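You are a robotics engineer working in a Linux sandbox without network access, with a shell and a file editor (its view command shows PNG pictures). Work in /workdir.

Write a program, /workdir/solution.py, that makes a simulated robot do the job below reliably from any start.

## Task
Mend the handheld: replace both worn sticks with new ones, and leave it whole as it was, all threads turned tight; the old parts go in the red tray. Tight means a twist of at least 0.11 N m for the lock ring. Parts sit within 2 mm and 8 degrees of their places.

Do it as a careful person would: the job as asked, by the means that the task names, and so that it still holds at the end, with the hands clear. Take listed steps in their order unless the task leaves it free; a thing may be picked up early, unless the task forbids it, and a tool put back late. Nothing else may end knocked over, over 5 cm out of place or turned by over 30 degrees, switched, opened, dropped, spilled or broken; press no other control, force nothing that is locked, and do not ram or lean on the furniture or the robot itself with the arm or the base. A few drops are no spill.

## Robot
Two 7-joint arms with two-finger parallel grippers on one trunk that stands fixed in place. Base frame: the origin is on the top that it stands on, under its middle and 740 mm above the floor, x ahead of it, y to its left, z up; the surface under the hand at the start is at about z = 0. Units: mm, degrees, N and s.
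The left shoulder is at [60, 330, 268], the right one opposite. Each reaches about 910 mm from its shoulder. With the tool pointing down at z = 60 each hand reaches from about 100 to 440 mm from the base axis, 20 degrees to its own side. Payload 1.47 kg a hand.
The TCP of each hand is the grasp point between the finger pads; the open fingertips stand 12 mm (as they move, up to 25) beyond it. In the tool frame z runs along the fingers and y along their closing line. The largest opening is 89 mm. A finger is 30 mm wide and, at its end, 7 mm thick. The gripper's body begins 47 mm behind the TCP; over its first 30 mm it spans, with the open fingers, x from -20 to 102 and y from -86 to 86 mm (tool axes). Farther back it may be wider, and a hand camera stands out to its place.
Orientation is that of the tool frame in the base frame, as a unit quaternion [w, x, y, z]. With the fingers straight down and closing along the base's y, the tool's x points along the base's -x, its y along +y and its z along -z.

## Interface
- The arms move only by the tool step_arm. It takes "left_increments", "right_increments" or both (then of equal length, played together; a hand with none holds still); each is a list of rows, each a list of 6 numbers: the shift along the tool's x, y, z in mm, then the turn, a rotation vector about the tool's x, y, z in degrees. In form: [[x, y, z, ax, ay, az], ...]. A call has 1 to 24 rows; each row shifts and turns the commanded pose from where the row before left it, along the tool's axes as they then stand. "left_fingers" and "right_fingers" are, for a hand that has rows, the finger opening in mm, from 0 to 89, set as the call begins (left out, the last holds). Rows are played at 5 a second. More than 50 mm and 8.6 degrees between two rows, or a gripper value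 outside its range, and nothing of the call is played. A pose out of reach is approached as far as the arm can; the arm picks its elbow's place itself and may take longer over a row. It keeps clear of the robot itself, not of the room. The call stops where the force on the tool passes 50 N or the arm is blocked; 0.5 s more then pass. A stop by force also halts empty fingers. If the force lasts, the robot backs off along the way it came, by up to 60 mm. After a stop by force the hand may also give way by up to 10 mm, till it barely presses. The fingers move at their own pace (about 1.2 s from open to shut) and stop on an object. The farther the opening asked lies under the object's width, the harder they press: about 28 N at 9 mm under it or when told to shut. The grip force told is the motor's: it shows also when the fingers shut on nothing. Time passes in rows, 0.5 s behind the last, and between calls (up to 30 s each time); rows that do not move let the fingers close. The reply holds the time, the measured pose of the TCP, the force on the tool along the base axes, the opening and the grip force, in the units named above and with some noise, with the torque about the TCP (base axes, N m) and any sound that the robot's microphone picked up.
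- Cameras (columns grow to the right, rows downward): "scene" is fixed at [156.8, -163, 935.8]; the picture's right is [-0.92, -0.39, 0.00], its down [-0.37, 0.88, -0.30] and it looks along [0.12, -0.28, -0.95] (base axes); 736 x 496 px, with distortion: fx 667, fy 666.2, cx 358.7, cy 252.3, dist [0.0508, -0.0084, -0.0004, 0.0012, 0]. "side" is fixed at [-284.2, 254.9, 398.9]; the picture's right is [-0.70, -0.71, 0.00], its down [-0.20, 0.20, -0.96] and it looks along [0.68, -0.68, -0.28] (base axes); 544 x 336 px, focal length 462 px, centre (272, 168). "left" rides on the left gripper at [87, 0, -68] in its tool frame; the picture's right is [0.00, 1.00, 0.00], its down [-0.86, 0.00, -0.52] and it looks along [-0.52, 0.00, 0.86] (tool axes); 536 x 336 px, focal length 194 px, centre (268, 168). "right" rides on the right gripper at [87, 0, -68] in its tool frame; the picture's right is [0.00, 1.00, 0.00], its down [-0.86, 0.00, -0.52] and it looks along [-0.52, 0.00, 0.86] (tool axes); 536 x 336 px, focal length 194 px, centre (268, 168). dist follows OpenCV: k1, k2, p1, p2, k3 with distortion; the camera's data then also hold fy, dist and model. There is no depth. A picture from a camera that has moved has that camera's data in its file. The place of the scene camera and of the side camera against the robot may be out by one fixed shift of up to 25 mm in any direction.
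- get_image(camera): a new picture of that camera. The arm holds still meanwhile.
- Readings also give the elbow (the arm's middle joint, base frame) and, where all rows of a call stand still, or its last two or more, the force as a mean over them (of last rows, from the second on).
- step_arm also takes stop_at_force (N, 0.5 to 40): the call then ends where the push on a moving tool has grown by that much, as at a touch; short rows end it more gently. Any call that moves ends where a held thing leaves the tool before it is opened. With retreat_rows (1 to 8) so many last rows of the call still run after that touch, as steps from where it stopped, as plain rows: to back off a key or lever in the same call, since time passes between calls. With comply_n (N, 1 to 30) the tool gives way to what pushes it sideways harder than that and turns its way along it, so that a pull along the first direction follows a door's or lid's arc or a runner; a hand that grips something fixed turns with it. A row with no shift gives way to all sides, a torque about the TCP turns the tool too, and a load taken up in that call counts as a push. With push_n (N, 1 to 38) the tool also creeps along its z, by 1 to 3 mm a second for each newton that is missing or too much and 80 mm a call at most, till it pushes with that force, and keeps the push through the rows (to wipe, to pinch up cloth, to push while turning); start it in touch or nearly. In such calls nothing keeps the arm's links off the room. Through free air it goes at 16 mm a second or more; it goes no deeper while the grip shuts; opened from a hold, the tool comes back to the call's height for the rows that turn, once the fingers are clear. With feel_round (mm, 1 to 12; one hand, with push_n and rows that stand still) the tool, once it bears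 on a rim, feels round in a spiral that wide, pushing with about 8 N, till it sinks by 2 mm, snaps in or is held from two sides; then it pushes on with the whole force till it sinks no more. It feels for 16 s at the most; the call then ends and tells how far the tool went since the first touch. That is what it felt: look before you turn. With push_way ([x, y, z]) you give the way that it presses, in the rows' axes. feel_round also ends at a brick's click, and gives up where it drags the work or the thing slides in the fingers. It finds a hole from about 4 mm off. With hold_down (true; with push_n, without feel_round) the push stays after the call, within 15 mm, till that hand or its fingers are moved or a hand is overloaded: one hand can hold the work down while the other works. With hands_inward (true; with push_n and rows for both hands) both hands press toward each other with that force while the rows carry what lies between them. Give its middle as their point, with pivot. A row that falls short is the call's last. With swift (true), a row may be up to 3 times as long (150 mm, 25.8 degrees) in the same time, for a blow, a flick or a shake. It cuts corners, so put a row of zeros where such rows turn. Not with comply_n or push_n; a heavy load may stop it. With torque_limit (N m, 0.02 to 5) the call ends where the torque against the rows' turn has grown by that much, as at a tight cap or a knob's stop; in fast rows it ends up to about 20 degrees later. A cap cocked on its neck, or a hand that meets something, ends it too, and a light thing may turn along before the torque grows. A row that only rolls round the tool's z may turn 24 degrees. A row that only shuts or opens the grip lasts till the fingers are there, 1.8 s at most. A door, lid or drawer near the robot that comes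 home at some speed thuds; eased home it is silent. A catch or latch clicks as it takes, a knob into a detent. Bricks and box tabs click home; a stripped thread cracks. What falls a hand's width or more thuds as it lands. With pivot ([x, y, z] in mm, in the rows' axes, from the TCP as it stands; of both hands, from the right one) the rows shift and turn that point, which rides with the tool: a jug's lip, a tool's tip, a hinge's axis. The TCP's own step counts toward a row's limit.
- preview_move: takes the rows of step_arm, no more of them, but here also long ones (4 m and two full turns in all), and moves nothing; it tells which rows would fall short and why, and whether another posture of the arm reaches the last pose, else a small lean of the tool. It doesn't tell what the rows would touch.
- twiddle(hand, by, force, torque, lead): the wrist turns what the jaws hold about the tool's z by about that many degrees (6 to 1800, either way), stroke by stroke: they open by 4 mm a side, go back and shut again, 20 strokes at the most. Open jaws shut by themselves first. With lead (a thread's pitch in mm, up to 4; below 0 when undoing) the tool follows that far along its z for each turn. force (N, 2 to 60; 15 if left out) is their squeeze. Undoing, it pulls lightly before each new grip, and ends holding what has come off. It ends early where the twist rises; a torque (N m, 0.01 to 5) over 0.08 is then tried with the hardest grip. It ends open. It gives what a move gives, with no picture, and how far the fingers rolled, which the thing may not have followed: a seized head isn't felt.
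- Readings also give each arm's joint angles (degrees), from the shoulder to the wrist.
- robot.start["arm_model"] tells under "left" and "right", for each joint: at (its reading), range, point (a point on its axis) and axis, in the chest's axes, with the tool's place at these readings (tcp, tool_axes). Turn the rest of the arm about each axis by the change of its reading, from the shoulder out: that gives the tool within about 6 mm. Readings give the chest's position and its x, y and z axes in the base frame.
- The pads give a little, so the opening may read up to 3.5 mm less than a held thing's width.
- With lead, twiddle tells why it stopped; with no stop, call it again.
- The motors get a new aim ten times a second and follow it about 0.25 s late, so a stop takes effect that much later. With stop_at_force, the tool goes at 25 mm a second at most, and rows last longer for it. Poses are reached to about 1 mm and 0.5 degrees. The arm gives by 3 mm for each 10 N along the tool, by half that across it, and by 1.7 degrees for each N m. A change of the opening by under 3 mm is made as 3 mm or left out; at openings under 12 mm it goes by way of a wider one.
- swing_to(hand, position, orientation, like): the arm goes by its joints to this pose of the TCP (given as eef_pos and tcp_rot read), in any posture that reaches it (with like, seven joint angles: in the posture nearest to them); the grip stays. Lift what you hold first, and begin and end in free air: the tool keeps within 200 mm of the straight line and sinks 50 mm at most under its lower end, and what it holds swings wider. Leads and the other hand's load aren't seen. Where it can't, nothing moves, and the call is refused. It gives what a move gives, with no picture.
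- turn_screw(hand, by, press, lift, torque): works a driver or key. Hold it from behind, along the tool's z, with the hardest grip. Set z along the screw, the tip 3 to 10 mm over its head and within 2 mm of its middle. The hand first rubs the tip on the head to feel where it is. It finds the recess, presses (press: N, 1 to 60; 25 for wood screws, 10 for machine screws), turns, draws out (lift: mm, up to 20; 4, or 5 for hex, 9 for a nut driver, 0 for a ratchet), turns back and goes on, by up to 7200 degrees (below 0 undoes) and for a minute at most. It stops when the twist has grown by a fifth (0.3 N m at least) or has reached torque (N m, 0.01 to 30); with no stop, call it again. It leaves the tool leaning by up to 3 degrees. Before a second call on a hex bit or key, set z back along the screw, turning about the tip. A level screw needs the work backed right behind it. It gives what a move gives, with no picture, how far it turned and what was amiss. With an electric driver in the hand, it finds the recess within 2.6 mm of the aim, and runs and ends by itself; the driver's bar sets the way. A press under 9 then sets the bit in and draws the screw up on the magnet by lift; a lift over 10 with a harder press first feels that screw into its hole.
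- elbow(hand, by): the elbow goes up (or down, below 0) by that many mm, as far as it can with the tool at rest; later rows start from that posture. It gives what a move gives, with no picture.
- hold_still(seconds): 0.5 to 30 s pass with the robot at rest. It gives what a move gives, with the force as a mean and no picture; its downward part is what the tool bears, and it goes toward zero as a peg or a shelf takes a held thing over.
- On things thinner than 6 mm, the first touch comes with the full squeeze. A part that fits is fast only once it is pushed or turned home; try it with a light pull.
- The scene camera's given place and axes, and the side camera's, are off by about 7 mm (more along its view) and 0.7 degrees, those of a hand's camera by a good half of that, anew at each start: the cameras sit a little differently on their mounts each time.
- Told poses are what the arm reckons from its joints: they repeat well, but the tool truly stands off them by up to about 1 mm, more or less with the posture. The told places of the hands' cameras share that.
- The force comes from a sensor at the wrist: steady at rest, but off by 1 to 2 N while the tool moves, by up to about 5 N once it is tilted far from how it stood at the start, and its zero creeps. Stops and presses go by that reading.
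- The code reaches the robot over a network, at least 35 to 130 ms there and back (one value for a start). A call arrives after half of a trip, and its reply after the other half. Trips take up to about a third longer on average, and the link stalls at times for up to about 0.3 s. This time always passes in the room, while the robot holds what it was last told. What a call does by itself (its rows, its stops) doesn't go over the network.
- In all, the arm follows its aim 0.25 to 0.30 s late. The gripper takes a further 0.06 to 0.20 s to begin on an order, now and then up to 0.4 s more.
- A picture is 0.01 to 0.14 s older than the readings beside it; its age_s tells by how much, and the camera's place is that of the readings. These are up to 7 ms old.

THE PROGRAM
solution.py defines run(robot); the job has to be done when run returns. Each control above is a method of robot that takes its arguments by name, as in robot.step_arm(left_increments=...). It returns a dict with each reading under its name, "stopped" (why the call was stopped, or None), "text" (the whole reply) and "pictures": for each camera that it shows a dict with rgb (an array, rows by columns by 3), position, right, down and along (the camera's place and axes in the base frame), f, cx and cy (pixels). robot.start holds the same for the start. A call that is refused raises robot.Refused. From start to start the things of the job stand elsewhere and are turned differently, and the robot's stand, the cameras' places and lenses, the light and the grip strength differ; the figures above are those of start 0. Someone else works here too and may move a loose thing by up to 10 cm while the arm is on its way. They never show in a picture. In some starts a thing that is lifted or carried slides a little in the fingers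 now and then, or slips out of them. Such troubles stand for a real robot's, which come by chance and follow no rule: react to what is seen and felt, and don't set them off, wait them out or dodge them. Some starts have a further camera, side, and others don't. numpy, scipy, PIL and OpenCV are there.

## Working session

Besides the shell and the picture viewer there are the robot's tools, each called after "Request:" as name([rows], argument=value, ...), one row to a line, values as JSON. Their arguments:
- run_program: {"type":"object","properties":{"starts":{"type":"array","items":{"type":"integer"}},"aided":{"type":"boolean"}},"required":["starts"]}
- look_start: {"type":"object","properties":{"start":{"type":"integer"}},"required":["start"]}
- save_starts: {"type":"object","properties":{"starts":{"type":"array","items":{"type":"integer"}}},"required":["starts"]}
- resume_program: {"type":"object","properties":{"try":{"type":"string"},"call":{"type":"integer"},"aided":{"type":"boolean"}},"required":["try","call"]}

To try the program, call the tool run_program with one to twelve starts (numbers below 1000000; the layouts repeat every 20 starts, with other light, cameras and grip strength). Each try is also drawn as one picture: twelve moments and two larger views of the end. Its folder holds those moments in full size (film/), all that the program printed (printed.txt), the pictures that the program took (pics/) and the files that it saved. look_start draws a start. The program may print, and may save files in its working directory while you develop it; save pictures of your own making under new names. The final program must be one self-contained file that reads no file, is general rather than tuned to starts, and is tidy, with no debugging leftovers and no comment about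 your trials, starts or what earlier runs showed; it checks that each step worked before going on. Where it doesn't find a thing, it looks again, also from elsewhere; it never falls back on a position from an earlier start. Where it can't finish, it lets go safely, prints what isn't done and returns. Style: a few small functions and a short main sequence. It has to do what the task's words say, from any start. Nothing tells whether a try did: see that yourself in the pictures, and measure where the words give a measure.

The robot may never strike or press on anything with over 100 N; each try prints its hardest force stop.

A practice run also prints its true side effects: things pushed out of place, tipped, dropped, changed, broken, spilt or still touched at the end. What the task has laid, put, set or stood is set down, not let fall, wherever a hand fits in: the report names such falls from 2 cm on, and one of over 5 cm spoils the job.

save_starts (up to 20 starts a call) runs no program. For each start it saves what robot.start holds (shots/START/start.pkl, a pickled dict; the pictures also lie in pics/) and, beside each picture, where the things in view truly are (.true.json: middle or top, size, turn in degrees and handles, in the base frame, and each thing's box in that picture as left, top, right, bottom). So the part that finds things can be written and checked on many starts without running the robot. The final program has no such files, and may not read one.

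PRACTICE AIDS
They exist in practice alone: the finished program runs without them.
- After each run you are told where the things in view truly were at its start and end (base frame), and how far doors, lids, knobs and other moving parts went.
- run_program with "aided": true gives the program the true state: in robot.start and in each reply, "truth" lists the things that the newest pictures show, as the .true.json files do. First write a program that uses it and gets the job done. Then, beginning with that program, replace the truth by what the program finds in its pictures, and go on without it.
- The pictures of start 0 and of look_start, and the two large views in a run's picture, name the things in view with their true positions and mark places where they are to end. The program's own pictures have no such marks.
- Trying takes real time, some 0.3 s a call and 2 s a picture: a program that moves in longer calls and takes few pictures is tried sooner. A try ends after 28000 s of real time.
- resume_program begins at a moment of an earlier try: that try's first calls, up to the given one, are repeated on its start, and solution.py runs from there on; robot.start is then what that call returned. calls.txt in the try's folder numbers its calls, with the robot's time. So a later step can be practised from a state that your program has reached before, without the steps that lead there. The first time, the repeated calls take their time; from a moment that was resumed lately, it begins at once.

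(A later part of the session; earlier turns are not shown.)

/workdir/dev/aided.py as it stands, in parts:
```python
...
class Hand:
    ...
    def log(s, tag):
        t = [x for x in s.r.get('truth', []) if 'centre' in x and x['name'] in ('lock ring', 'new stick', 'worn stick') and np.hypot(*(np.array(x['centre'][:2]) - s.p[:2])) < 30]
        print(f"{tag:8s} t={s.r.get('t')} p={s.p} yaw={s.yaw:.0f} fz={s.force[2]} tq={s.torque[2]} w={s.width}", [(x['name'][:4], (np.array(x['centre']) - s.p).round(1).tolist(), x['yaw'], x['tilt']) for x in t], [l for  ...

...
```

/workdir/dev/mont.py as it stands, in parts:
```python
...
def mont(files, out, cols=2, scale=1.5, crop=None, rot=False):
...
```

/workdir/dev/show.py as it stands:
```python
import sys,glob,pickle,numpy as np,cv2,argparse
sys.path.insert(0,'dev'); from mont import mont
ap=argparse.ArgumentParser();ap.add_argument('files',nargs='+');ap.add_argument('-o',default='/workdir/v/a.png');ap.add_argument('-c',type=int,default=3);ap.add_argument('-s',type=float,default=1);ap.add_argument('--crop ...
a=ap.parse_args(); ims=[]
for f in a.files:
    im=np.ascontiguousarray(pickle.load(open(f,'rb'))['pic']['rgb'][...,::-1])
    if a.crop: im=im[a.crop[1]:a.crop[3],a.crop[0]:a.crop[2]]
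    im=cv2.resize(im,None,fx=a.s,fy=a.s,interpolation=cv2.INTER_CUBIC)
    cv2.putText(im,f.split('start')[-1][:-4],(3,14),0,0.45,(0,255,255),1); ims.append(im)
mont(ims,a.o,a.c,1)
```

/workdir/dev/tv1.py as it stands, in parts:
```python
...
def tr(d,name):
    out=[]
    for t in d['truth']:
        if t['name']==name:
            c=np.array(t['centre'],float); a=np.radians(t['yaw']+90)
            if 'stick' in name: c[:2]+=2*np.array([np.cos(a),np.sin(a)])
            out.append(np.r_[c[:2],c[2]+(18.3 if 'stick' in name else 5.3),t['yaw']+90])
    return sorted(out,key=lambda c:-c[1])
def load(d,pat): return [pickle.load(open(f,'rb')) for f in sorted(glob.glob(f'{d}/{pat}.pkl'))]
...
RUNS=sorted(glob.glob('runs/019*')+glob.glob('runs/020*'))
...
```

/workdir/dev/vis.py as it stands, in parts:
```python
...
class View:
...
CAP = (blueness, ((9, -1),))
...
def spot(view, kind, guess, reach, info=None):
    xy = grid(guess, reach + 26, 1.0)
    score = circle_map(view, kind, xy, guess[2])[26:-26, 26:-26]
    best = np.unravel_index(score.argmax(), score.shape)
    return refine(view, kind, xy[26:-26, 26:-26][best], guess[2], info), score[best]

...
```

View /workdir/v/a.png

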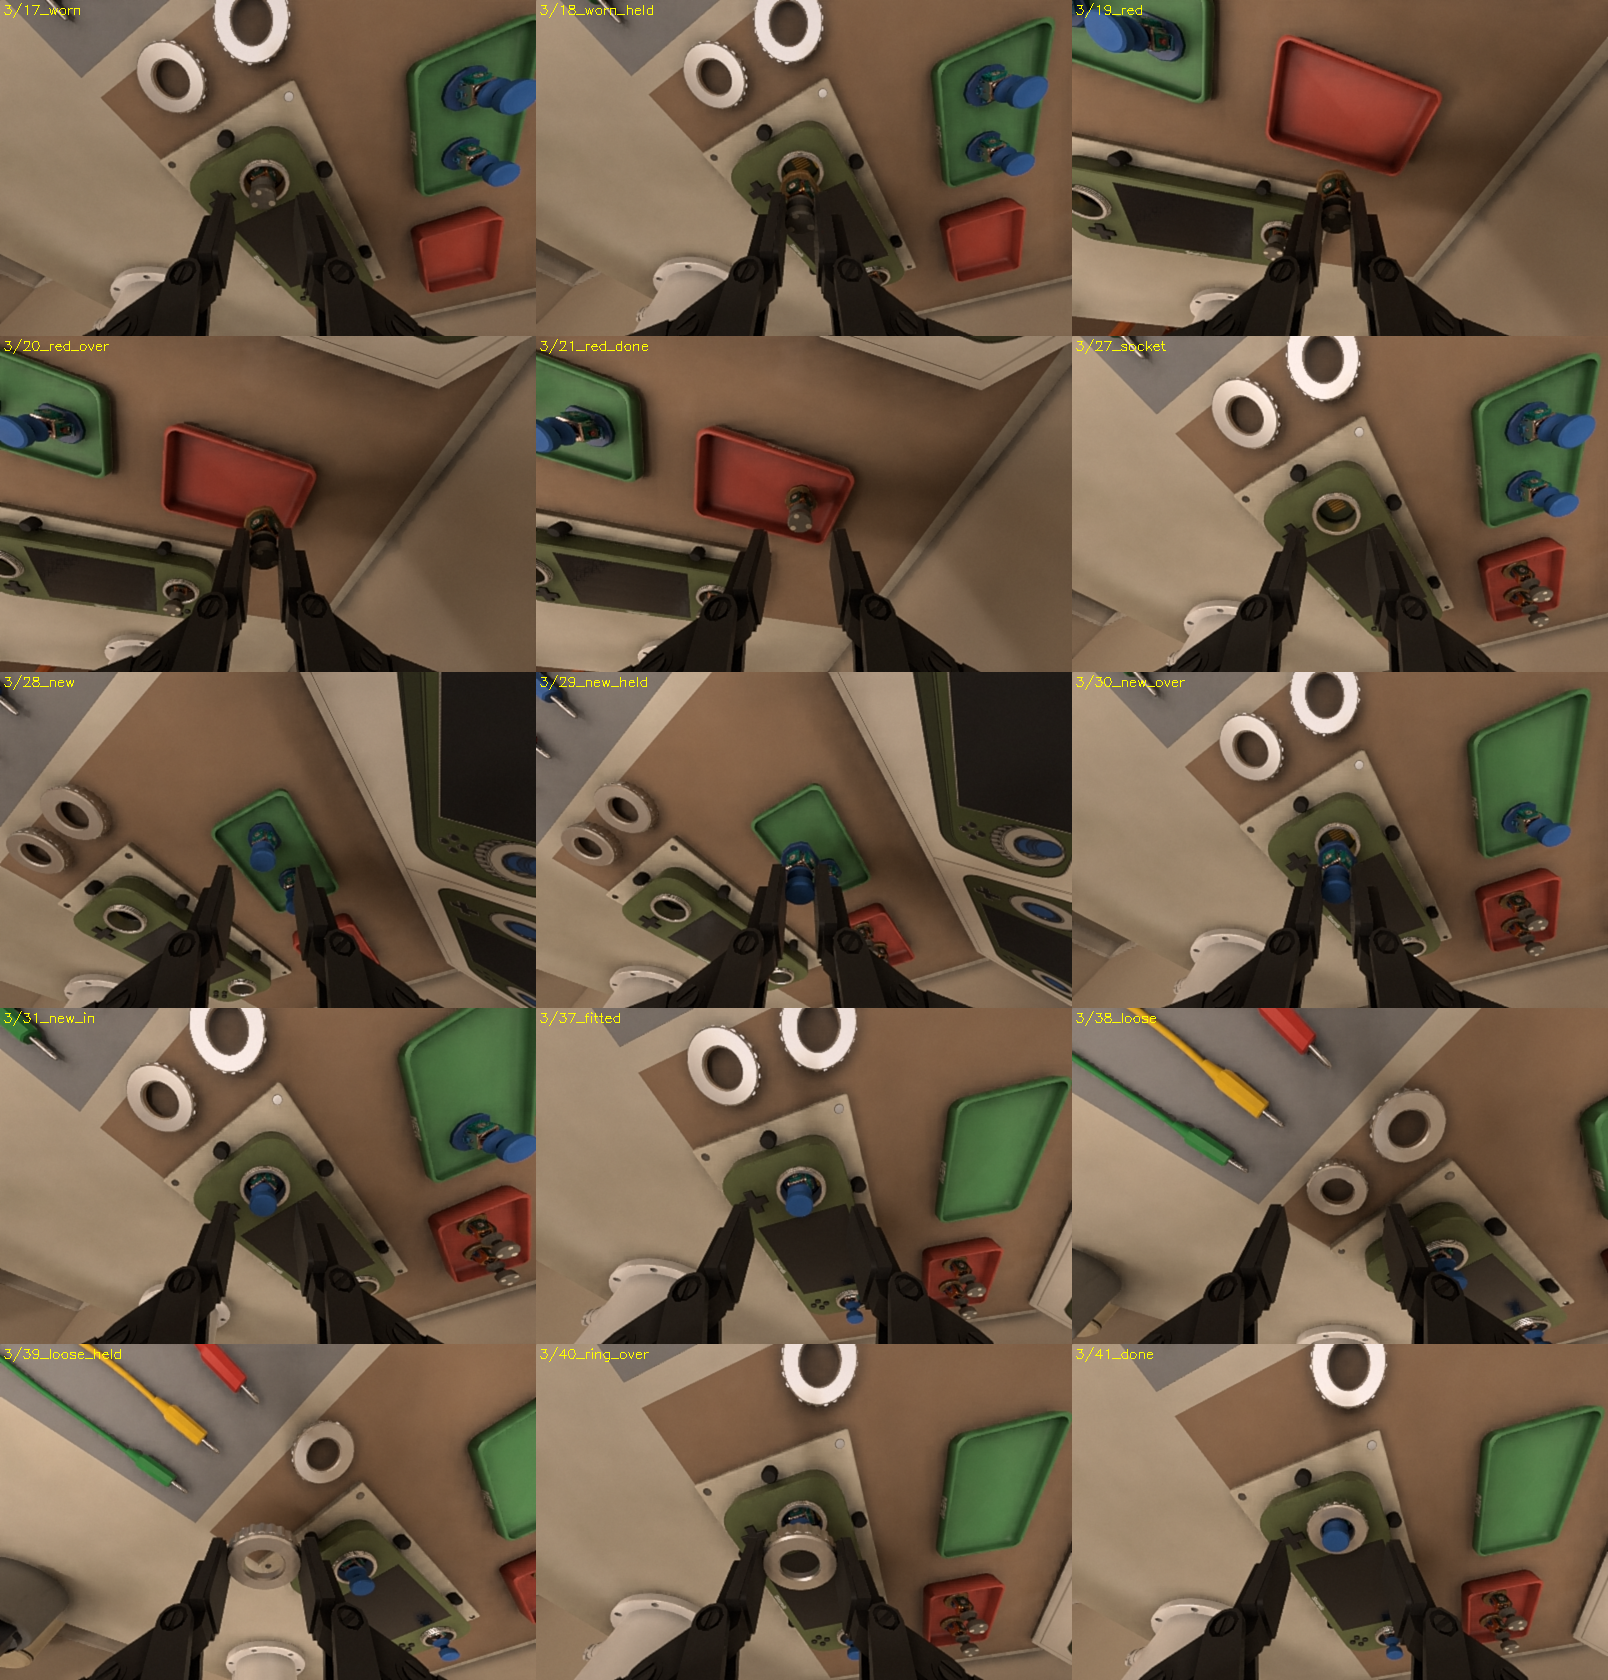

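View /workdir/v/b.png

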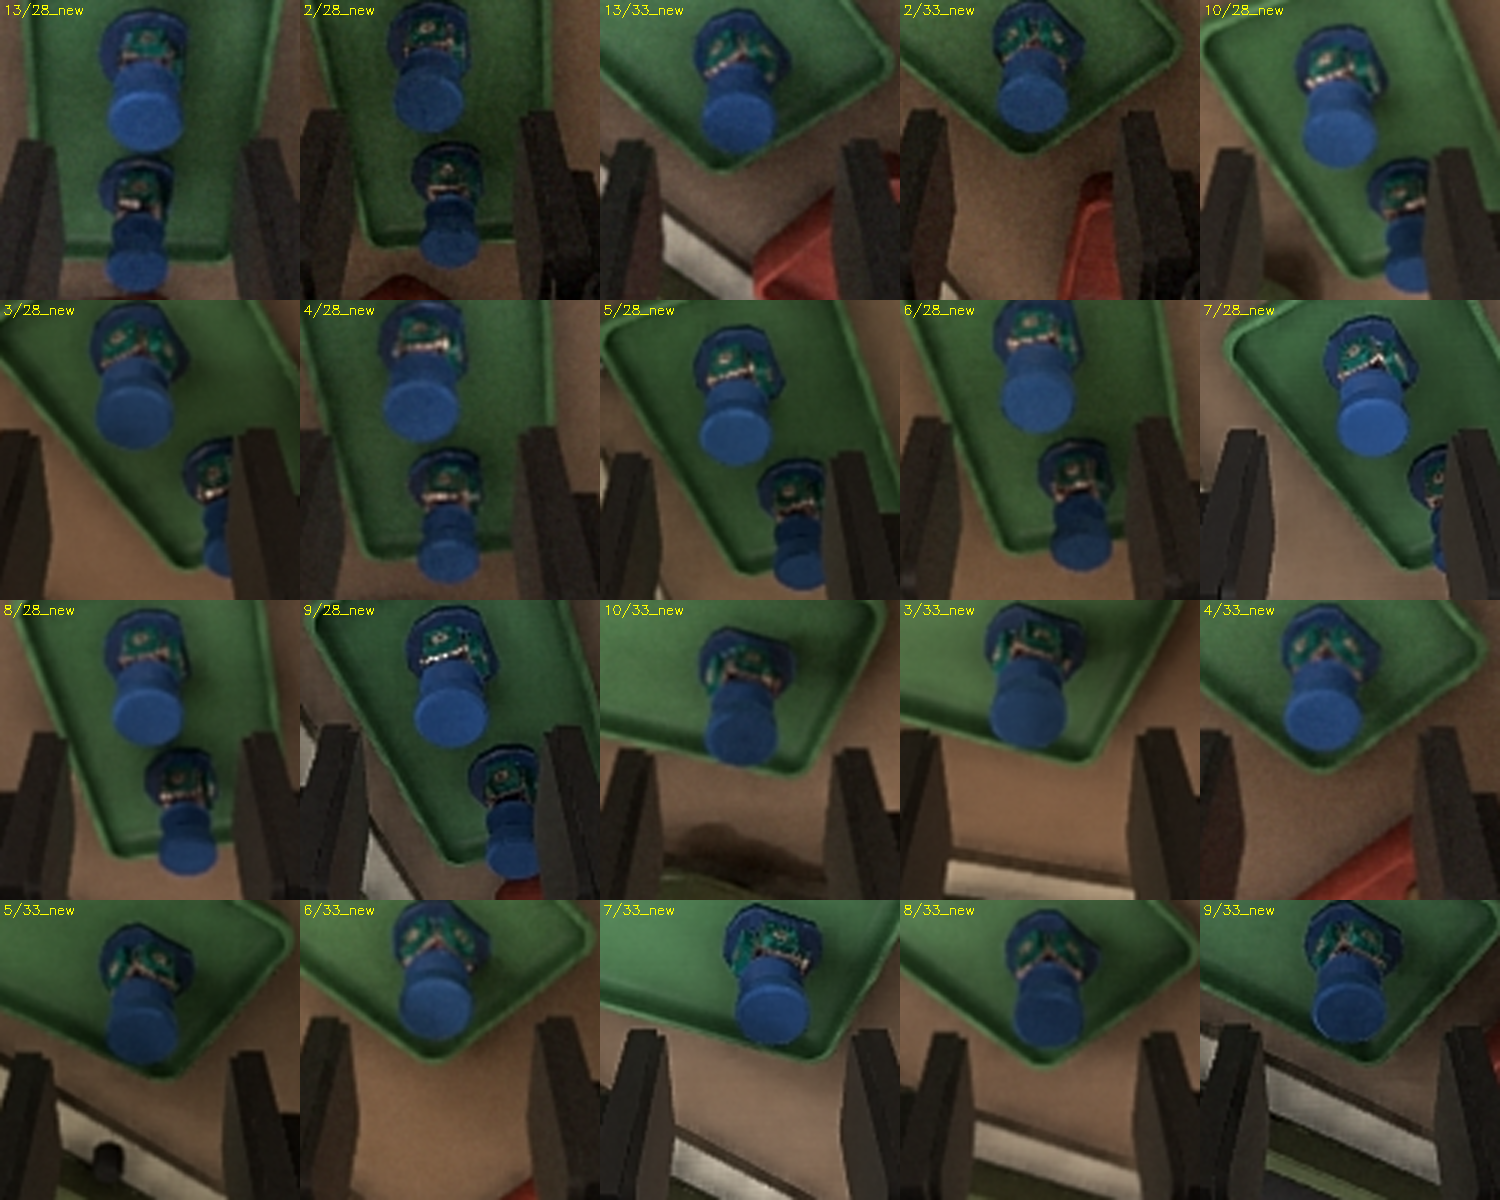

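```bash
cd /workdir; cat > dev/t2.py <<'E'
import sys; sys.path.insert(0,'dev')
from tv1 import *
for d in RUNS[:4]:
    x=load(d,'01_ov0')[0]
    for t in x['truth']: 
        if t['name'] in('lock ring','new stick','worn stick','green tray','red tray','handheld'): print({k:v for k,v in t.items() if k!='box'})
    print()
E
python3 dev/t2.py | cut -c1-260; sed -n 1,200p runs/020_start3/printed.txt | cut -c1-250 | head -120
```

```text
{'name': 'new stick', 'centre': [305.0, -76.0, 22.0], 'size': [29.0, 25.0, 36.0], 'yaw': -93.0, 'tilt': 0, 'foot_top_z': [4.0, 41.0]}
{'name': 'new stick', 'centre': [302.0, -130.0, 22.0], 'size': [29.0, 25.0, 36.0], 'yaw': -93.0, 'tilt': 0, 'foot_top_z': [4.0, 41.0]}
{'name': 'lock ring', 'centre': [192.0, -121.0, 33.0], 'size': [44.0, 44.0, 11.0], 'yaw': -90.0, 'tilt': 0, 'foot_top_z': [27.0, 38.0]}
{'name': 'lock ring', 'centre': [192.0, -289.0, 33.0], 'size': [44.0, 44.0, 11.0], 'yaw': -90.0, 'tilt': 0, 'foot_top_z': [27.0, 38.0]}
{'name': 'worn stick', 'centre': [190.0, -121.0, 32.0], 'size': [29.0, 25.0, 36.0], 'yaw': -90.0, 'tilt': 0, 'foot_top_z': [14.0, 51.0]}
{'name': 'worn stick', 'centre': [190.0, -289.0, 32.0], 'size': [29.0, 25.0, 36.0], 'yaw': -90.0, 'tilt': 0, 'foot_top_z': [14.0, 51.0]}
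{'name': 'red tray', 'top': [289.0, -251.0, 4.0], 'size': [110.0, 68.0], 'yaw': -80.0}
{'name': 'red tray', 'centre': [289.0, -251.0, 9.0], 'size': [116.0, 74.0, 18.0], 'yaw': -80.0, 'tilt': 0, 'foot_top_z': [0.0, 18.0]}
{'name': 'handheld', 'centre': [180.0, -205.0, 20.0], 'size': [230.0, 94.0, 24.0], 'yaw': -90.0, 'tilt': 0, 'foot_top_z': [8.0, 32.0]}
{'name': 'green tray', 'centre': [305.0, -103.0, 6.0], 'size': [116.0, 70.0, 12.0], 'yaw': -93.0, 'tilt': 0, 'foot_top_z': [0.0, 12.0]}

{'name': 'new stick', 'centre': [352.0, -82.0, 22.0], 'size': [29.0, 25.0, 36.0], 'yaw': -71.0, 'tilt': 0, 'foot_top_z': [4.0, 41.0]}
{'name': 'new stick', 'centre': [369.0, -133.0, 22.0], 'size': [29.0, 25.0, 36.0], 'yaw': -71.0, 'tilt': 0, 'foot_top_z': [4.0, 41.0]}
{'name': 'lock ring', 'centre': [242.0, -121.0, 33.0], 'size': [44.0, 44.0, 11.0], 'yaw': -90.0, 'tilt': 0, 'foot_top_z': [27.0, 38.0]}
{'name': 'lock ring', 'centre': [242.0, -289.0, 33.0], 'size': [44.0, 44.0, 11.0], 'yaw': -90.0, 'tilt': 0, 'foot_top_z': [27.0, 38.0]}
{'name': 'worn stick', 'centre': [240.0, -121.0, 32.0], 'size': [29.0, 25.0, 36.0], 'yaw': -90.0, 'tilt': 0, 'foot_top_z': [14.0, 51.0]}
{'name': 'worn stick', 'centre': [240.0, -289.0, 32.0], 'size': [29.0, 25.0, 36.0], 'yaw': -90.0, 'tilt': 0, 'foot_top_z': [14.0, 51.0]}
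{'name': 'red tray', 'top': [394.0, -251.0, 4.0], 'size': [110.0, 68.0], 'yaw': 149.0}
{'name': 'handheld', 'centre': [230.0, -205.0, 20.0], 'size': [230.0, 94.0, 24.0], 'yaw': -90.0, 'tilt': 0, 'foot_top_z': [8.0, 32.0]}
{'name': 'red tray', 'centre': [394.0, -251.0, 9.0], 'size': [116.0, 74.0, 18.0], 'yaw': 149.0, 'tilt': 0, 'foot_top_z': [0.0, 18.0]}
{'name': 'green tray', 'centre': [362.0, -107.0, 6.0], 'size': [116.0, 70.0, 12.0], 'yaw': -71.0, 'tilt': 0, 'foot_top_z': [0.0, 12.0]}

{'name': 'new stick', 'centre': [383.0, -161.0, 22.0], 'size': [29.0, 25.0, 36.0], 'yaw': -90.0, 'tilt': 0, 'foot_top_z': [4.0, 41.0]}
{'name': 'new stick', 'centre': [383.0, -215.0, 22.0], 'size': [29.0, 25.0, 36.0], 'yaw': -90.0, 'tilt': 0, 'foot_top_z': [4.0, 41.0]}
{'name': 'lock ring', 'centre': [242.0, -221.0, 33.0], 'size': [44.0, 44.0, 11.0], 'yaw': -90.0, 'tilt': 0, 'foot_top_z': [27.0, 38.0]}
{'name': 'lock ring', 'centre': [242.0, -389.0, 33.0], 'size': [44.0, 44.0, 11.0], 'yaw': -90.0, 'tilt': 0, 'foot_top_z': [27.0, 38.0]}
{'name': 'worn stick', 'centre': [240.0, -221.0, 32.0], 'size': [29.0, 25.0, 36.0], 'yaw': -90.0, 'tilt': 0, 'foot_top_z': [14.0, 51.0]}
{'name': 'worn stick', 'centre': [240.0, -389.0, 32.0], 'size': [29.0, 25.0, 36.0], 'yaw': -90.0, 'tilt': 0, 'foot_top_z': [14.0, 51.0]}
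{'name': 'red tray', 'top': [384.0, -391.0, 4.0], 'size': [110.0, 68.0], 'yaw': 31.0}
{'name': 'handheld', 'centre': [230.0, -305.0, 20.0], 'size': [230.0, 94.0, 24.0], 'yaw': -90.0, 'tilt': 0, 'foot_top_z': [8.0, 32.0]}
{'name': 'green tray', 'centre': [385.0, -188.0, 6.0], 'size': [116.0, 70.0, 12.0], 'yaw': -90.0, 'tilt': 0, 'foot_top_z': [0.0, 12.0]}
{'name': 'red tray', 'centre': [384.0, -391.0, 9.0], 'size': [116.0, 74.0, 18.0], 'yaw': 31.0, 'tilt': 0, 'foot_top_z': [0.0, 18.0]}

{'name': 'new stick', 'centre': [439.0, -237.0, 22.0], 'size': [29.0, 25.0, 36.0], 'yaw': -96.0, 'tilt': 0, 'foot_top_z': [4.0, 41.0]}
{'name': 'new stick', 'centre': [434.0, -291.0, 22.0], 'size': [29.0, 25.0, 36.0], 'yaw': -96.0, 'tilt': 0, 'foot_top_z': [4.0, 41.0]}
{'name': 'lock ring', 'centre': [292.0, -221.0, 33.0], 'size': [44.0, 44.0, 11.0], 'yaw': -90.0, 'tilt': 0, 'foot_top_z': [27.0, 38.0]}
{'name': 'lock ring', 'centre': [292.0, -389.0, 33.0], 'size': [44.0, 44.0, 11.0], 'yaw': -90.0, 'tilt': 0, 'foot_top_z': [27.0, 38.0]}
{'name': 'worn stick', 'centre': [290.0, -221.0, 32.0], 'size': [29.0, 25.0, 36.0], 'yaw': -90.0, 'tilt': 0, 'foot_top_z': [14.0, 51.0]}
{'name': 'worn stick', 'centre': [290.0, -389.0, 32.0], 'size': [29.0, 25.0, 36.0], 'yaw': -90.0, 'tilt': 0, 'foot_top_z': [14.0, 51.0]}
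{'name': 'red tray', 'top': [418.0, -424.0, 4.0], 'size': [110.0, 68.0], 'yaw': 87.0}
{'name': 'handheld', 'centre': [280.0, -305.0, 20.0], 'size': [230.0, 94.0, 24.0], 'yaw': -90.0, 'tilt': 0, 'foot_top_z': [8.0, 32.0]}
{'name': 'green tray', 'centre': [438.0, -264.0, 6.0], 'size': [116.0, 70.0, 12.0], 'yaw': -96.0, 'tilt': 0, 'foot_top_z': [0.0, 12.0]}
{'name': 'red tray', 'centre': [418.0, -424.0, 9.0], 'size': [116.0, 74.0, 18.0], 'yaw': 87.0, 'tilt': 0, 'foot_top_z': [0.0, 18.0]}

work     t=14.0 p=[ 290.8 -277.4  201. ] yaw=-2 fz=0.3 tq=0.0 w=57.9 [] []
down     t=39.7 p=[ 292.2 -220.4   55. ] yaw=-200 fz=0.2 tq=0.01 w=54.7 [('lock', [-0.2, -0.6, -22.0], -90.0, 0), ('worn', [-2.2, -0.6, -23.0], -90.0, 0)] []
pull7 -2.6 t=76.8 p=[ 292.3 -221.2   61.4] yaw=-110 fz=-2.4 tq=-0.02 w=42.4 [('lock', [-0.3, 0.2, -23.4], -94.0, 1), ('worn', [-2.3, 0.2, -26.4], -90.0, 1)] []
pull8 -0.4 t=84.8 p=[ 292.3 -220.8   63.3] yaw=-110 fz=0.1 tq=0.0 w=42.4 [('lock', [0.7, 0.8, -24.3], -4.0, 0), ('worn', [-1.3, -0.2, -31.3], -90.0, 0)] []
off      t=86.2 p=[ 292.2 -220.7   88.1] yaw=-110 fz=0.1 tq=0.01 w=42.4 [('lock', [-0.2, 0.7, -24.1], -4.0, 0), ('worn', [-1.2, -0.3, -56.1], -90.0, 0)] []
carried  t=87.7 p=[ 272.  -132.9   88.5] yaw=-137 fz=0.0 tq=0.01 w=42.4 [('lock', [0.0, -0.1, -24.5], -31.0, 0)] []
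parked   t=91.1 p=[ 271.4 -132.6   29.7] yaw=-137 fz=0.5 tq=0.01 w=42.4 [('lock', [0.6, -0.4, -23.7], -32.0, 0)] []
down     t=99.4 p=[ 293.5 -389.6   54.3] yaw=-239 fz=0.4 tq=0.0 w=55.7 [('lock', [-0.5, 0.6, -21.3], -90.0, 0), ('worn', [-2.5, 0.6, -22.3], -90.0, 0)] []
pull7 -0.5 t=135.6 p=[ 293.8 -389.4   62.6] yaw=-149 fz=0.1 tq=-0.01 w=44.0 [('lock', [-0.8, -0.6, -23.6], -88.0, 0), ('worn', [-2.8, 0.4, -30.6], -90.0, 0)] []
off      t=136.9 p=[ 293.6 -388.8   88.1] yaw=-149 fz=-0.3 tq=0.0 w=44.0 [('lock', [-0.6, -0.2, -24.1], -88.0, 0), ('worn', [-2.6, -0.2, -56.1], -90.0, 0)] []
carried  t=139.4 p=[ 334.5 -132.4   88.4] yaw=-144 fz=-0.2 tq=0.0 w=44.0 [('lock', [-0.5, -0.6, -23.4], -83.0, 0)] []
parked   t=142.9 p=[ 334.5 -132.8   29.6] yaw=-144 fz=1.0 tq=0.0 w=44.0 [('lock', [-0.5, -0.2, -23.6], -83.0, 0)] []
worn     t=149.4 p=[ 292.2 -221.4   64.4] yaw=-120 fz=0.5 tq=0.0 w=17.6 [('worn', [-1.2, -0.6, -31.4], -90.0, 2)] []
out      t=151.0 p=[ 291.9 -221.7   97.4] yaw=-120 fz=-0.1 tq=0.01 w=17.6 [('worn', [-1.9, -0.3, -31.4], -90.0, 2)] []
carried  t=153.2 p=[ 376.9 -425.1   96.2] yaw=-165 fz=-0.1 tq=-0.01 w=17.6 [('worn', [-0.9, 1.1, -32.2], -135.0, 2)] []
in tray  t=157.2 p=[ 416.1 -449.8   54.6] yaw=-165 fz=1.1 tq=0.01 w=17.6 [('worn', [-2.1, 0.8, -31.6], -135.0, 2)] []
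worn     t=163.7 p=[ 292.9 -388.8   65.2] yaw=-159 fz=0.0 tq=0.0 w=17.9 [('worn', [-1.9, -1.2, -33.2], -90.0, 1)] []
out      t=165.2 p=[ 293.1 -388.8   98.3] yaw=-159 fz=0.2 tq=-0.01 w=17.9 [('worn', [-2.1, -1.2, -32.3], -90.0, 1)] []
carried  t=166.7 p=[ 378.2 -423.8   97.2] yaw=-165 fz=0.1 tq=0.0 w=17.9 [('worn', [-2.2, -1.2, -33.2], -95.0, 1)] []
in tray  t=170.7 p=[ 419.5 -398.8   55.4] yaw=-164 fz=0.9 tq=0.01 w=17.9 [('worn', [-1.5, -0.2, -33.4], -95.0, 1)] []
new      t=182.0 p=[ 441.4 -237.2   54.8] yaw=-126 fz=0.6 tq=0.01 w=17.6 [('new ', [-1.4, -0.8, -32.8], -95.0, 1)] []
carried  t=185.2 p=[ 291.5 -220.8   97.9] yaw=-120 fz=0.1 tq=0.01 w=17.6 [('new ', [-1.5, -1.2, -33.9], -86.0, 1)] []
probe    t=188.3 p=[ 291.2 -220.5   70.7] yaw=-120 fz=0.5 tq=0.01 w=17.6 [('new ', [-1.2, -1.5, -33.7], -86.0, 1)] []
key      t=190.1 p=[ 291.9 -221.2   71.2] yaw=-120 fz=0.6 tq=0.02 w=17.6 [('new ', [-0.9, -0.8, -34.2], -86.0, 1)] []
key      t=192.0 p=[ 290.5 -220.8   71. ] yaw=-116 fz=0.9 tq=0.0 w=17.6 [('new ', [-1.5, -1.2, -34.0], -82.0, 1)] []
key      t=194.1 p=[ 290.7 -220.3   70.4] yaw=-124 fz=0.0 tq=0.0 w=17.6 [('new ', [-1.7, -1.7, -33.4], -90.0, 1)] []
key      t=196.1 p=[ 290.3 -220.9   71.2] yaw=-112 fz=0.7 tq=0.0 w=17.6 [('new ', [-1.3, -1.1, -34.2], -78.0, 0)] []
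key      t=198.2 p=[ 290.9 -221.3   71.2] yaw=-128 fz=0.7 tq=0.0 w=17.6 [('new ', [-1.9, -0.7, -33.2], -94.0, 0)] []
new_in   t=200.2 p=[ 290.4 -221.4   84.8] yaw=-128 fz=0.2 tq=0.0 w=36.5 [('new ', [-1.4, 0.4, -52.8], -89.0, 0)] []
new      t=209.1 p=[ 436.1 -291.7   56.1] yaw=-165 fz=0.2 tq=0.0 w=17.9 [('new ', [-2.1, -0.3, -33.1], -95.0, 2)] []
carried  t=212.4 p=[ 290.6 -389.3   98.4] yaw=-159 fz=-0.1 tq=0.0 w=17.9 [('new ', [-1.6, -0.7, -33.4], -89.0, 2)] []
probe    t=215.9 p=[ 292.1 -389.2   66. ] yaw=-159 fz=1.0 tq=0.01 w=17.9 [('new ', [-2.1, -0.8, -33.0], -89.0, 2)] []
new_in   t=217.9 p=[ 291.7 -389.    84.7] yaw=-159 fz=0.0 tq=0.0 w=35.2 [('new ', [-1.7, -1.0, -52.7], -90.0, 0)] []
ring     t=227.0 p=[ 272.5 -133.7   26.3] yaw=-137 fz=0.2 tq=0.01 w=42.4 [('lock', [0.5, 0.7, -20.3], -32.0, 0)] []
carried  t=229.8 p=[ 290.2 -222.    85.7] yaw=-110 fz=0.1 tq=0.0 w=42.4 [('new ', [-1.2, 1.0, -53.7], -89.0, 0), ('lock', [-0.2, 0.0, -20.7], -4.0, 0)] []
probe    t=233.3 p=[ 291.5 -221.5   56. ] yaw=-110 fz=0.5 tq=-0.01 w=42.4 [('new ', [-2.5, 0.5, -24.0], -89.0, 0), ('lock', [-0.5, 0.5, -20.0], -5.0, 0)] []
turn0    t=236.1 p=[ 291.  -221.    55.9] yaw=-200 fz=2.6 tq=-0.02 w=42.4 [('new ', [-2.0, 0.0, -23.9], -89.0, 0), ('lock', [0.0, 0.0, -20.9], -94.0, 0)] []
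turn1    t=241.9 p=[ 290.8 -221.1   55.3] yaw=-200 fz=2.2 tq=0.02 w=42.4 [('new ', [-1.8, 0.1, -23.3], -89.0, 0), ('lock', [0.2, 0.1, -20.3], 175.0, 0)] []
turn2    t=248.1 p=[ 290.6 -220.8   54.7] yaw=-200 fz=0.2 tq=0.01 w=42.4 [('new ', [-1.6, -0.2, -22.7], -89.0, 0), ('lock', [0.4, -0.2, -19.7], 85.0, 0)] []
turn3    t=254.3 p=[ 290.7 -220.9   54.3] yaw=-200 fz=0.1 tq=0.03 w=42.4 [('new ', [-1.7, -0.1, -22.3], -89.0, 0), ('lock', [0.3, -0.1, -20.3], -5.0, 0)] []
turn4    t=261.0 p=[ 290.8 -221.1   54.4] yaw=-200 fz=2.3 tq=0.03 w=42.4 [('new ', [-1.8, 0.1, -22.4], -89.0, 0), ('lock', [0.2, 0.1, -20.4], -95.0, 0)] []
turn5    t=267.7 p=[ 290.8 -221.    54.4] yaw=-200 fz=0.3 tq=0.02 w=42.4 [('new ', [-1.8, 0.0, -22.4], -89.0, 0), ('lock', [0.2, 0.0, -21.4], 175.0, 0)] []
turn6    t=274.5 p=[ 290.8 -220.9   53.9] yaw=-200 fz=0.0 tq=-0.01 w=42.4 [('new ', [-1.8, -0.1, -21.9], -89.0, 0), ('lock', [0.2, -0.1, -20.9], 85.0, 0)] []
turn7    t=281.2 p=[ 291.  -221.    54.3] yaw=-183 fz=0.3 tq=-0.1 w=42.4 [('new ', [-2.0, 0.0, -22.3], -89.0, 0), ('lock', [0.0, 0.0, -21.3], 12.0, 0)] []
snug     t=282.6 p=[ 291.  -221.    54.3] yaw=-186 fz=0.1 tq=0.1 w=42.4 [('new ', [-2.0, 0.0, -22.3], -89.0, 0), ('lock', [0.0, 0.0, -21.3], 9.0, 0)] []
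snug     t=284.0 p=[ 291.2 -220.9   54.3] yaw=-189 fz=0.0 tq=0.07 w=42.4 [('new ', [-2.2, -0.1, -22.3], -89.0, 0), ('lock', [0.8, -0.1, -21.3], 7.0, 0)] []
turn8    t=289.2 p=[ 291.5 -220.8   56.4] yaw=-100 fz=0.1 tq=-0.11 w=42.4 [('new ', [-2.5, -0.2, -24.4], -89.0, 0), ('lock', [-0.5, -0.2, -23.4], 5.0, 0)] []
snug     t=290.6 p=[ 291.8 -220.9   56.3] yaw=-103 fz=0.3 tq=0.18 w=42.4 [('new ', [-2.8, -0.1, -24.3], -89.0, 0), ('lock', [0.2, -0.1, -23.3], 3.0, 0)] []
snug     t=292.0 p=[ 291.6 -221.1   56.4] yaw=-106 fz=0.1 tq=0.14 w=42.4 [('new ', [-1.6, 0.1, -24.4], -89.0, 0), ('lock', [0.4, 0.1, -23.4], 0.0, 0)] []
snug     t=293.4 p=[ 291.7 -221.    56.4] yaw=-109 fz=0.1 tq=0.18 w=42.4 [('new ', [-1.7, 0.0, -24.4], -89.0, 0), ('lock', [0.3, 0.0, -23.4], -3.0, 0)] []
snug     t=294.8 p=[ 292.1 -221.1   56.4] yaw=-112 fz=0.1 tq=0.25 w=42.4 [('new ', [-2.1, 0.1, -24.4], -90.0, 0), ('lock', [-0.1, 0.1, -23.4], -6.0, 0)] []
TURNED 722.0259872036304
done     t=296.8 p=[ 291.3 -220.6   85.5] yaw=-112 fz=0.2 tq=0.0 w=55.7 [('new ', [-1.3, -0.4, -53.5], -90.0, 0), ('lock', [0.7, -0.4, -52.5], -6.0, 0)] []
ring     t=306.7 p=[ 334.  -133.3   27. ] yaw=-144 fz=0.5 tq=0.01 w=44.0 [('lock', [0.0, 0.3, -21.0], -83.0, 0)] []
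carried  t=310.6 p=[ 292.8 -390.    85.6] yaw=-149 fz=0.1 tq=0.0 w=44.0 [('new ', [-2.8, 1.0, -53.6], -90.0, 0), ('lock', [0.2, 0.0, -21.6], -88.0, 0)] []
probe    t=314.0 p=[ 292.6 -389.4   57.4] yaw=-149 fz=0.6 tq=0.01 w=44.0 [('new ', [-1.6, 0.4, -25.4], -91.0, 0), ('lock', [0.4, 0.4, -21.4], -88.0, 0)] []
turn0    t=316.8 p=[ 292.7 -389.2   57. ] yaw=-239 fz=-0.2 tq=0.01 w=44.0 [('new ', [-1.7, 0.2, -25.0], -91.0, 0), ('lock', [0.3, 0.2, -22.0], -179.0, 0)] []
turn1    t=323.6 p=[ 292.6 -389.4   55.4] yaw=-239 fz=3.0 tq=0.04 w=44.0 [('new ', [-1.6, 0.4, -23.4], -91.0, 0), ('lock', [0.4, 0.4, -20.4], 91.0, 0)] []
turn2    t=329.5 p=[ 292.6 -389.    54.8] yaw=-239 fz=0.1 tq=0.03 w=44.0 [('new ', [-1.6, 0.0, -22.8], -91.0, 0), ('lock', [0.4, 0.0, -19.8], 1.0, 0)] []
turn3    t=336.1 p=[ 292.3 -388.8   54.5] yaw=-239 fz=0.3 tq=0.03 w=44.0 [('new ', [-1.3, -0.2, -22.5], -91.0, 0), ('lock', [0.7, -0.2, -20.5], -89.0, 0)] []
turn4    t=341.9 p=[ 292.6 -389.1   54.7] yaw=-239 fz=2.3 tq=0.02 w=44.0 [('new ', [-1.6, 0.1, -22.7], -91.0, 0), ('lock', [0.4, 0.1, -20.7], -179.0, 0)] []
turn5    t=348.1 p=[ 292.2 -388.8   54.1] yaw=-239 fz=0.3 tq=-0.01 w=44.0 [('new ', [-1.2, -0.2, -22.1], -91.0, 0), ('lock', [0.8, -0.2, -21.1], 90.0, 0)] []
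turn6    t=354.8 p=[ 292.4 -389.1   54.1] yaw=-239 fz=0.1 tq=0.02 w=44.0 [('new ', [-2.4, 0.1, -22.1], -91.0, 0), ('lock', [-0.4, 0.1, -21.1], -1.0, 0)] []
turn7    t=361.6 p=[ 292.4 -388.8   54.1] yaw=-225 fz=0.2 tq=-0.07 w=44.0 [('new ', [-1.4, -0.2, -22.1], -90.0, 0), ('lock', [0.6, -0.2, -21.1], -76.0, 0)] []
snug     t=362.9 p=[ 292.3 -388.8   54.1] yaw=-228 fz=0.5 tq=0.1 w=44.0 [('new ', [-1.3, -0.2, -22.1], -91.0, 0), ('lock', [0.7, -0.2, -21.1], -79.0, 0)] []
snug     t=364.3 p=[ 292.3 -388.8   54.1] yaw=-231 fz=0.4 tq=0.16 w=44.0 [('new ', [-1.3, -0.2, -22.1], -91.0, 0), ('lock', [0.7, -0.2, -21.1], -82.0, 0)] []
snug     t=365.7 p=[ 292.3 -388.7   54.1] yaw=-234 fz=0.6 tq=0.12 w=44.0 [('new ', [-1.3, -0.3, -22.1], -91.0, 0), ('lock', [0.7, -0.3, -21.1], -85.0, 0)] []
snug     t=367.1 p=[ 292.2 -388.7   54.1] yaw=-237 fz=0.2 tq=0.16 w=44.0 [('new ', [-2.2, -0.3, -22.1], -91.0, 0), ('lock', [-0.2, -0.3, -21.1], -88.0, 0)] []
snug     t=368.5 p=[ 291.7 -388.7   54.4] yaw=-240 fz=0.2 tq=0.29 w=44.0 [('new ', [-1.7, -0.3, -22.4], -91.0, 0), ('lock', [0.3, -0.3, -21.4], -89.0, 0)] []
TURNED 721.0257490153872
done     t=370.7 p=[ 292.  -388.9   85.2] yaw=-240 fz=0.1 tq=0.0 w=56.0 [('new ', [-2.0, -0.1, -53.2], -91.0, 0), ('lock', [0.0, -0.1, -52.2], -89.0, 0)] []
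                                                                                                                                                                                                                                                          
```

```bash
cd /workdir; cat > dev/t2.py <<'E'
import sys; sys.path.insert(0,'dev')
from tv1 import *
M=pickle.load(open('dev/mounts.pk','rb'))
def cap2(rgb): return np.log(rgb[...,2]+15)
for KIND in [CAP,(cap2,((9,-1),)),(lambda c:(c[...,2]-c[...,1])/30,((9,-1),))]:
  for pat,z in [('28_new',40.5),('33_new',40.5),('31_new_in',50.5),('36_new_in',50.5),('37_fitted',50.5),('42_fitted',50.5),('41_done',50.5),('46_done',50.5)]:
    E=[];W=[];info=[];sc=[]
    for d in RUNS:
      if d.endswith('t10'): continue
      for x in load(d,pat):
        c=min(tr(x,'new stick'),key=lambda c:np.linalg.norm(c[:2]-x['p'][:2]))
        if np.linalg.norm(c[:2]-x['p'][:2])>10 or abs(c[2]-z)>2: continue
        p,s=spot(View(x['pic'],M[d]),KIND,np.r_[c[:2],z],8,info); e=np.r_[p[:2]-c[:2],0]; E.append(e@x['R']); sc.append(s)
        W.append(Rot.from_euler('z',-c[3],degrees=True).apply(e))
    E=np.array(E);W=np.array(W); print(pat,len(E),'tool',E.mean(0)[:2],'sd',E.std(0)[:2],'stick',W.mean(0)[:2],'dr',np.mean(info,0),'score',np.min(sc).round(2))
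  print()
E
python3 dev/t2.py; python3 dev/show.py runs/020_start{3,4,7,9}/{31,36,41,46}_*.pkl -c 4 -s 6 --crop 233 160 298 225 -o v/b.png
```

```text
28_new 9 tool [ 1.26 -1.11] sd [0.45 0.72] stick [-0.77  1.45] dr [0.16] score 0.78
33_new 9 tool [ 0.64 -1.36] sd [0.53 0.71] stick [-0.35  1.44] dr [0.24] score 0.74
31_new_in 6 tool [ 1.31 -1.01] sd [0.37 0.44] stick [-0.53  1.49] dr [0.11] score 0.81
36_new_in 7 tool [ 0.75 -1.06] sd [0.26 0.48] stick [-0.04  1.26] dr [0.07] score 0.69
37_fitted 7 tool [ 1.35 -0.75] sd [0.47 0.43] stick [-0.56  1.39] dr [0.2] score 0.8
42_fitted 9 tool [ 0.61 -1.06] sd [0.53 0.41] stick [-0.42  1.1 ] dr [0.1] score 0.78
41_done 9 tool [ 0.74 -1.02] sd [0.81 0.65] stick [0.06 1.16] dr [0.1] score 0.77
46_done 9 tool [ 0.09 -0.47] sd [1.12 0.91] stick [-0.58  1.16] dr [-0.25] score 0.81

28_new 9 tool [ 1.03 -1.16] sd [0.56 0.73] stick [-0.88  1.24] dr [0.32] score 0.74
33_new 9 tool [ 0.47 -1.26] sd [0.44 0.83] stick [-0.43  1.2 ] dr [0.45] score 0.55
31_new_in 6 tool [ 1.01 -0.92] sd [0.4  0.49] stick [-0.56  1.18] dr [0.39] score 0.7
36_new_in 7 tool [ 1.67 -0.94] sd [3.17 0.49] stick [0.92 1.36] dr [0.45] score 0.33
37_fitted 7 tool [ 1.06 -0.67] sd [0.48 0.42] stick [-0.52  1.09] dr [0.43] score 0.65
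42_fitted 9 tool [ 0.29 -1.11] sd [0.54 0.39] stick [-0.66  0.92] dr [0.39] score 0.59
41_done 9 tool [ 0.39 -1.44] sd [1.36 0.81] stick [-0.09  1.34] dr [0.47] score 0.28
46_done 9 tool [-0.83 -0.14] sd [1.   2.41] stick [-1.61  0.86] dr [0.49] score 0.32

28_new 9 tool [ 1.25 -1.08] sd [0.46 0.72] stick [-0.74  1.43] dr [0.2] score 0.79
33_new 9 tool [ 0.6  -1.32] sd [0.53 0.7 ] stick [-0.36  1.38] dr [0.21] score 0.81
31_new_in 6 tool [ 1.24 -1.03] sd [0.4  0.44] stick [-0.56  1.44] dr [0.15] score 0.81
36_new_in 7 tool [ 0.65 -1.06] sd [0.26 0.48] stick [-0.11  1.2 ] dr [0.1] score 0.68
37_fitted 7 tool [ 1.26 -0.76] sd [0.47 0.43] stick [-0.58  1.3 ] dr [0.23] score 0.79
42_fitted 9 tool [ 0.55 -1.08] sd [0.53 0.42] stick [-0.48  1.06] dr [0.15] score 0.77
41_done 9 tool [ 0.53 -1.07] sd [0.81 0.64] stick [-0.12  1.17] dr [0.13] score 0.75
46_done 9 tool [-0.04 -0.5 ] sd [1.1 0.9] stick [-0.65  1.17] dr [-0.19] score 0.81
```

View /workdir/v/b.png

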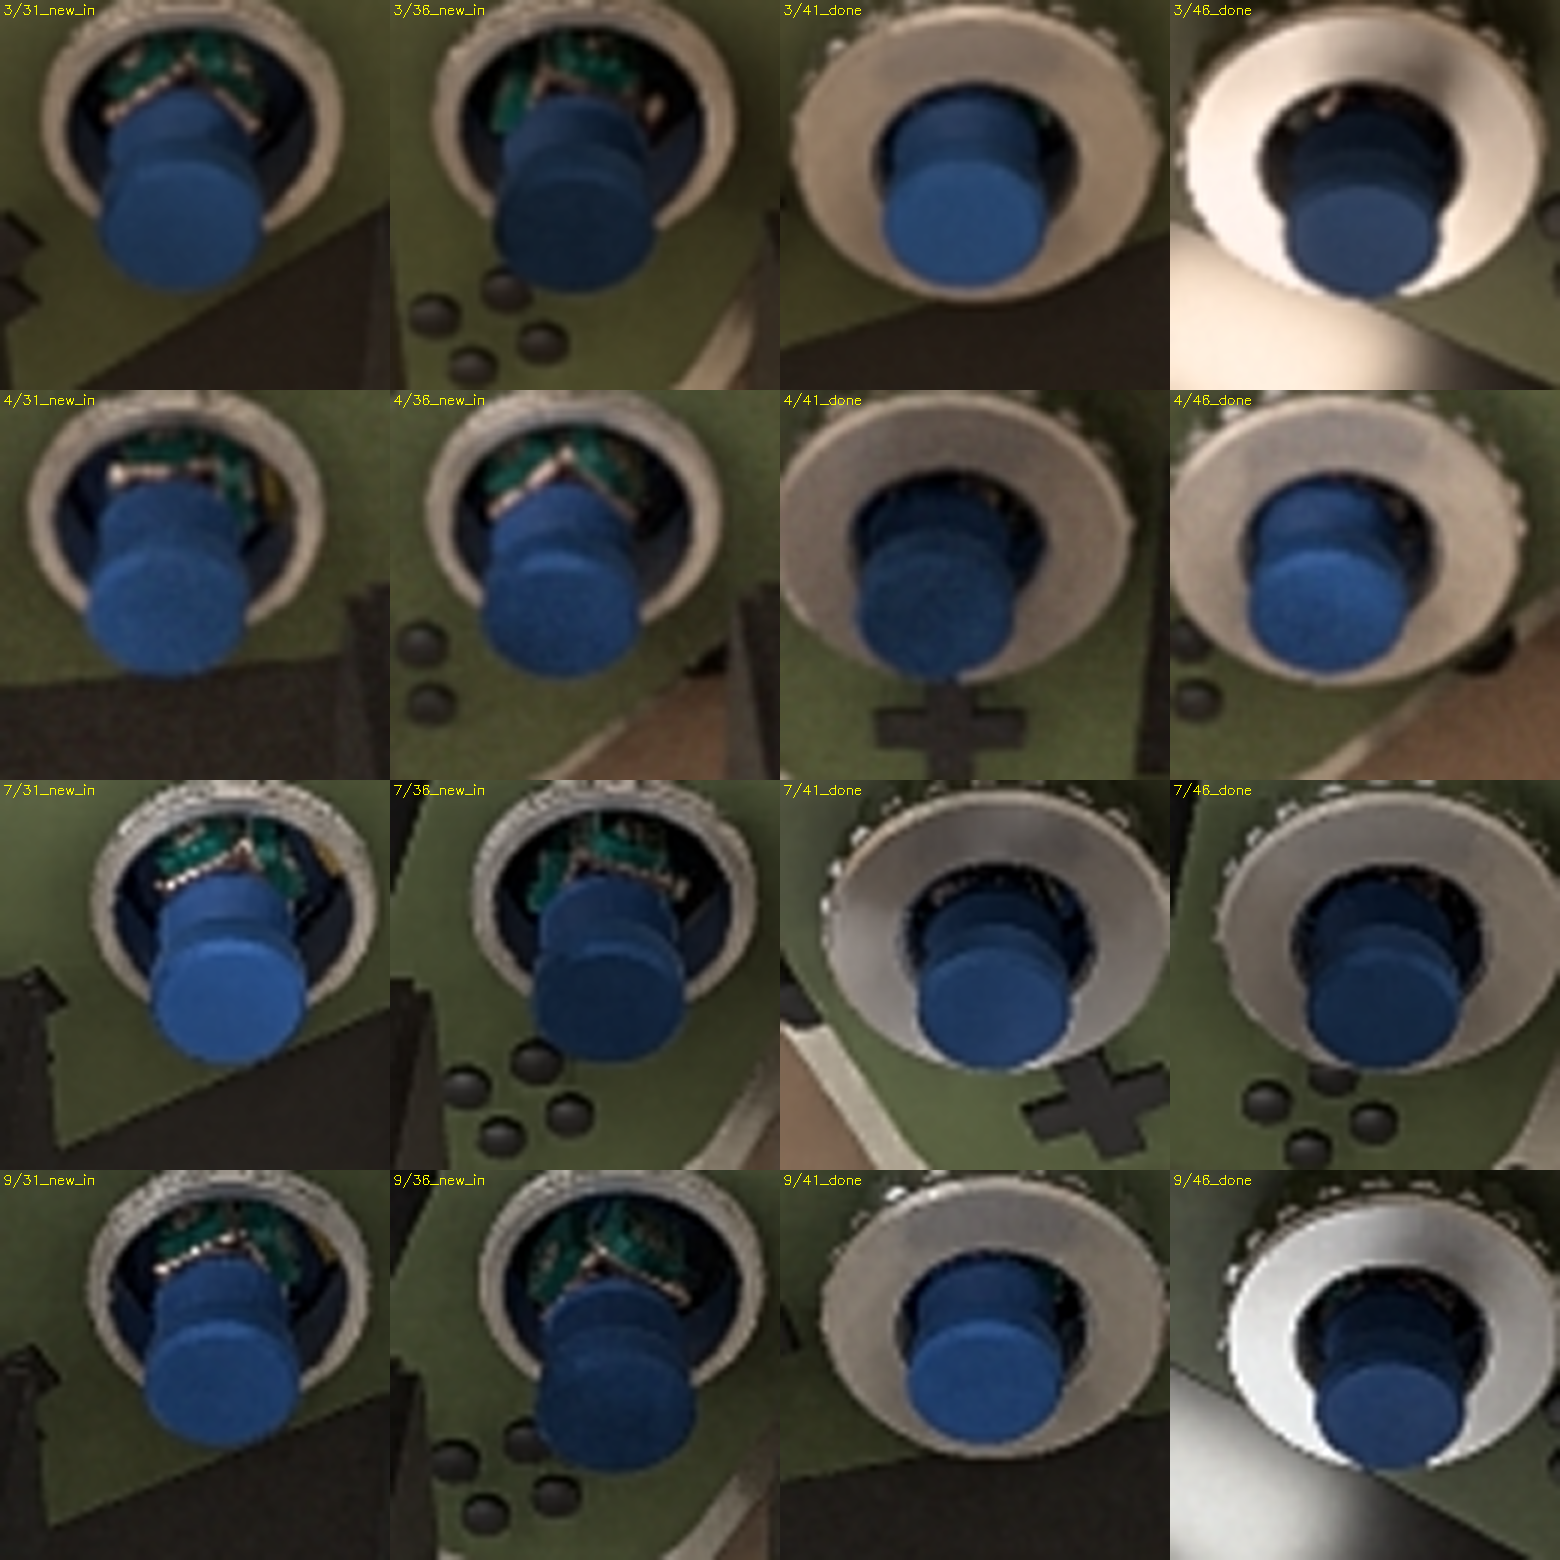

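```bash
cd /workdir; ls v pics | head -50; python3 - <<'E'
import cv2,glob,json
best=[]
for f in sorted(glob.glob('shots/*/pics/000_side.png'))[:12]:
    im=cv2.imread(f); best.append(im)
import sys; sys.path.insert(0,'dev'); from mont import mont
mont(best[:6],'v/a.png',3,1)
E
```

```text
pics:

v:
a.png
b.png
m_left0.png
m_left1.png
m_right0.png
m_right1.png
m_scene0.png
m_scene1.png
```

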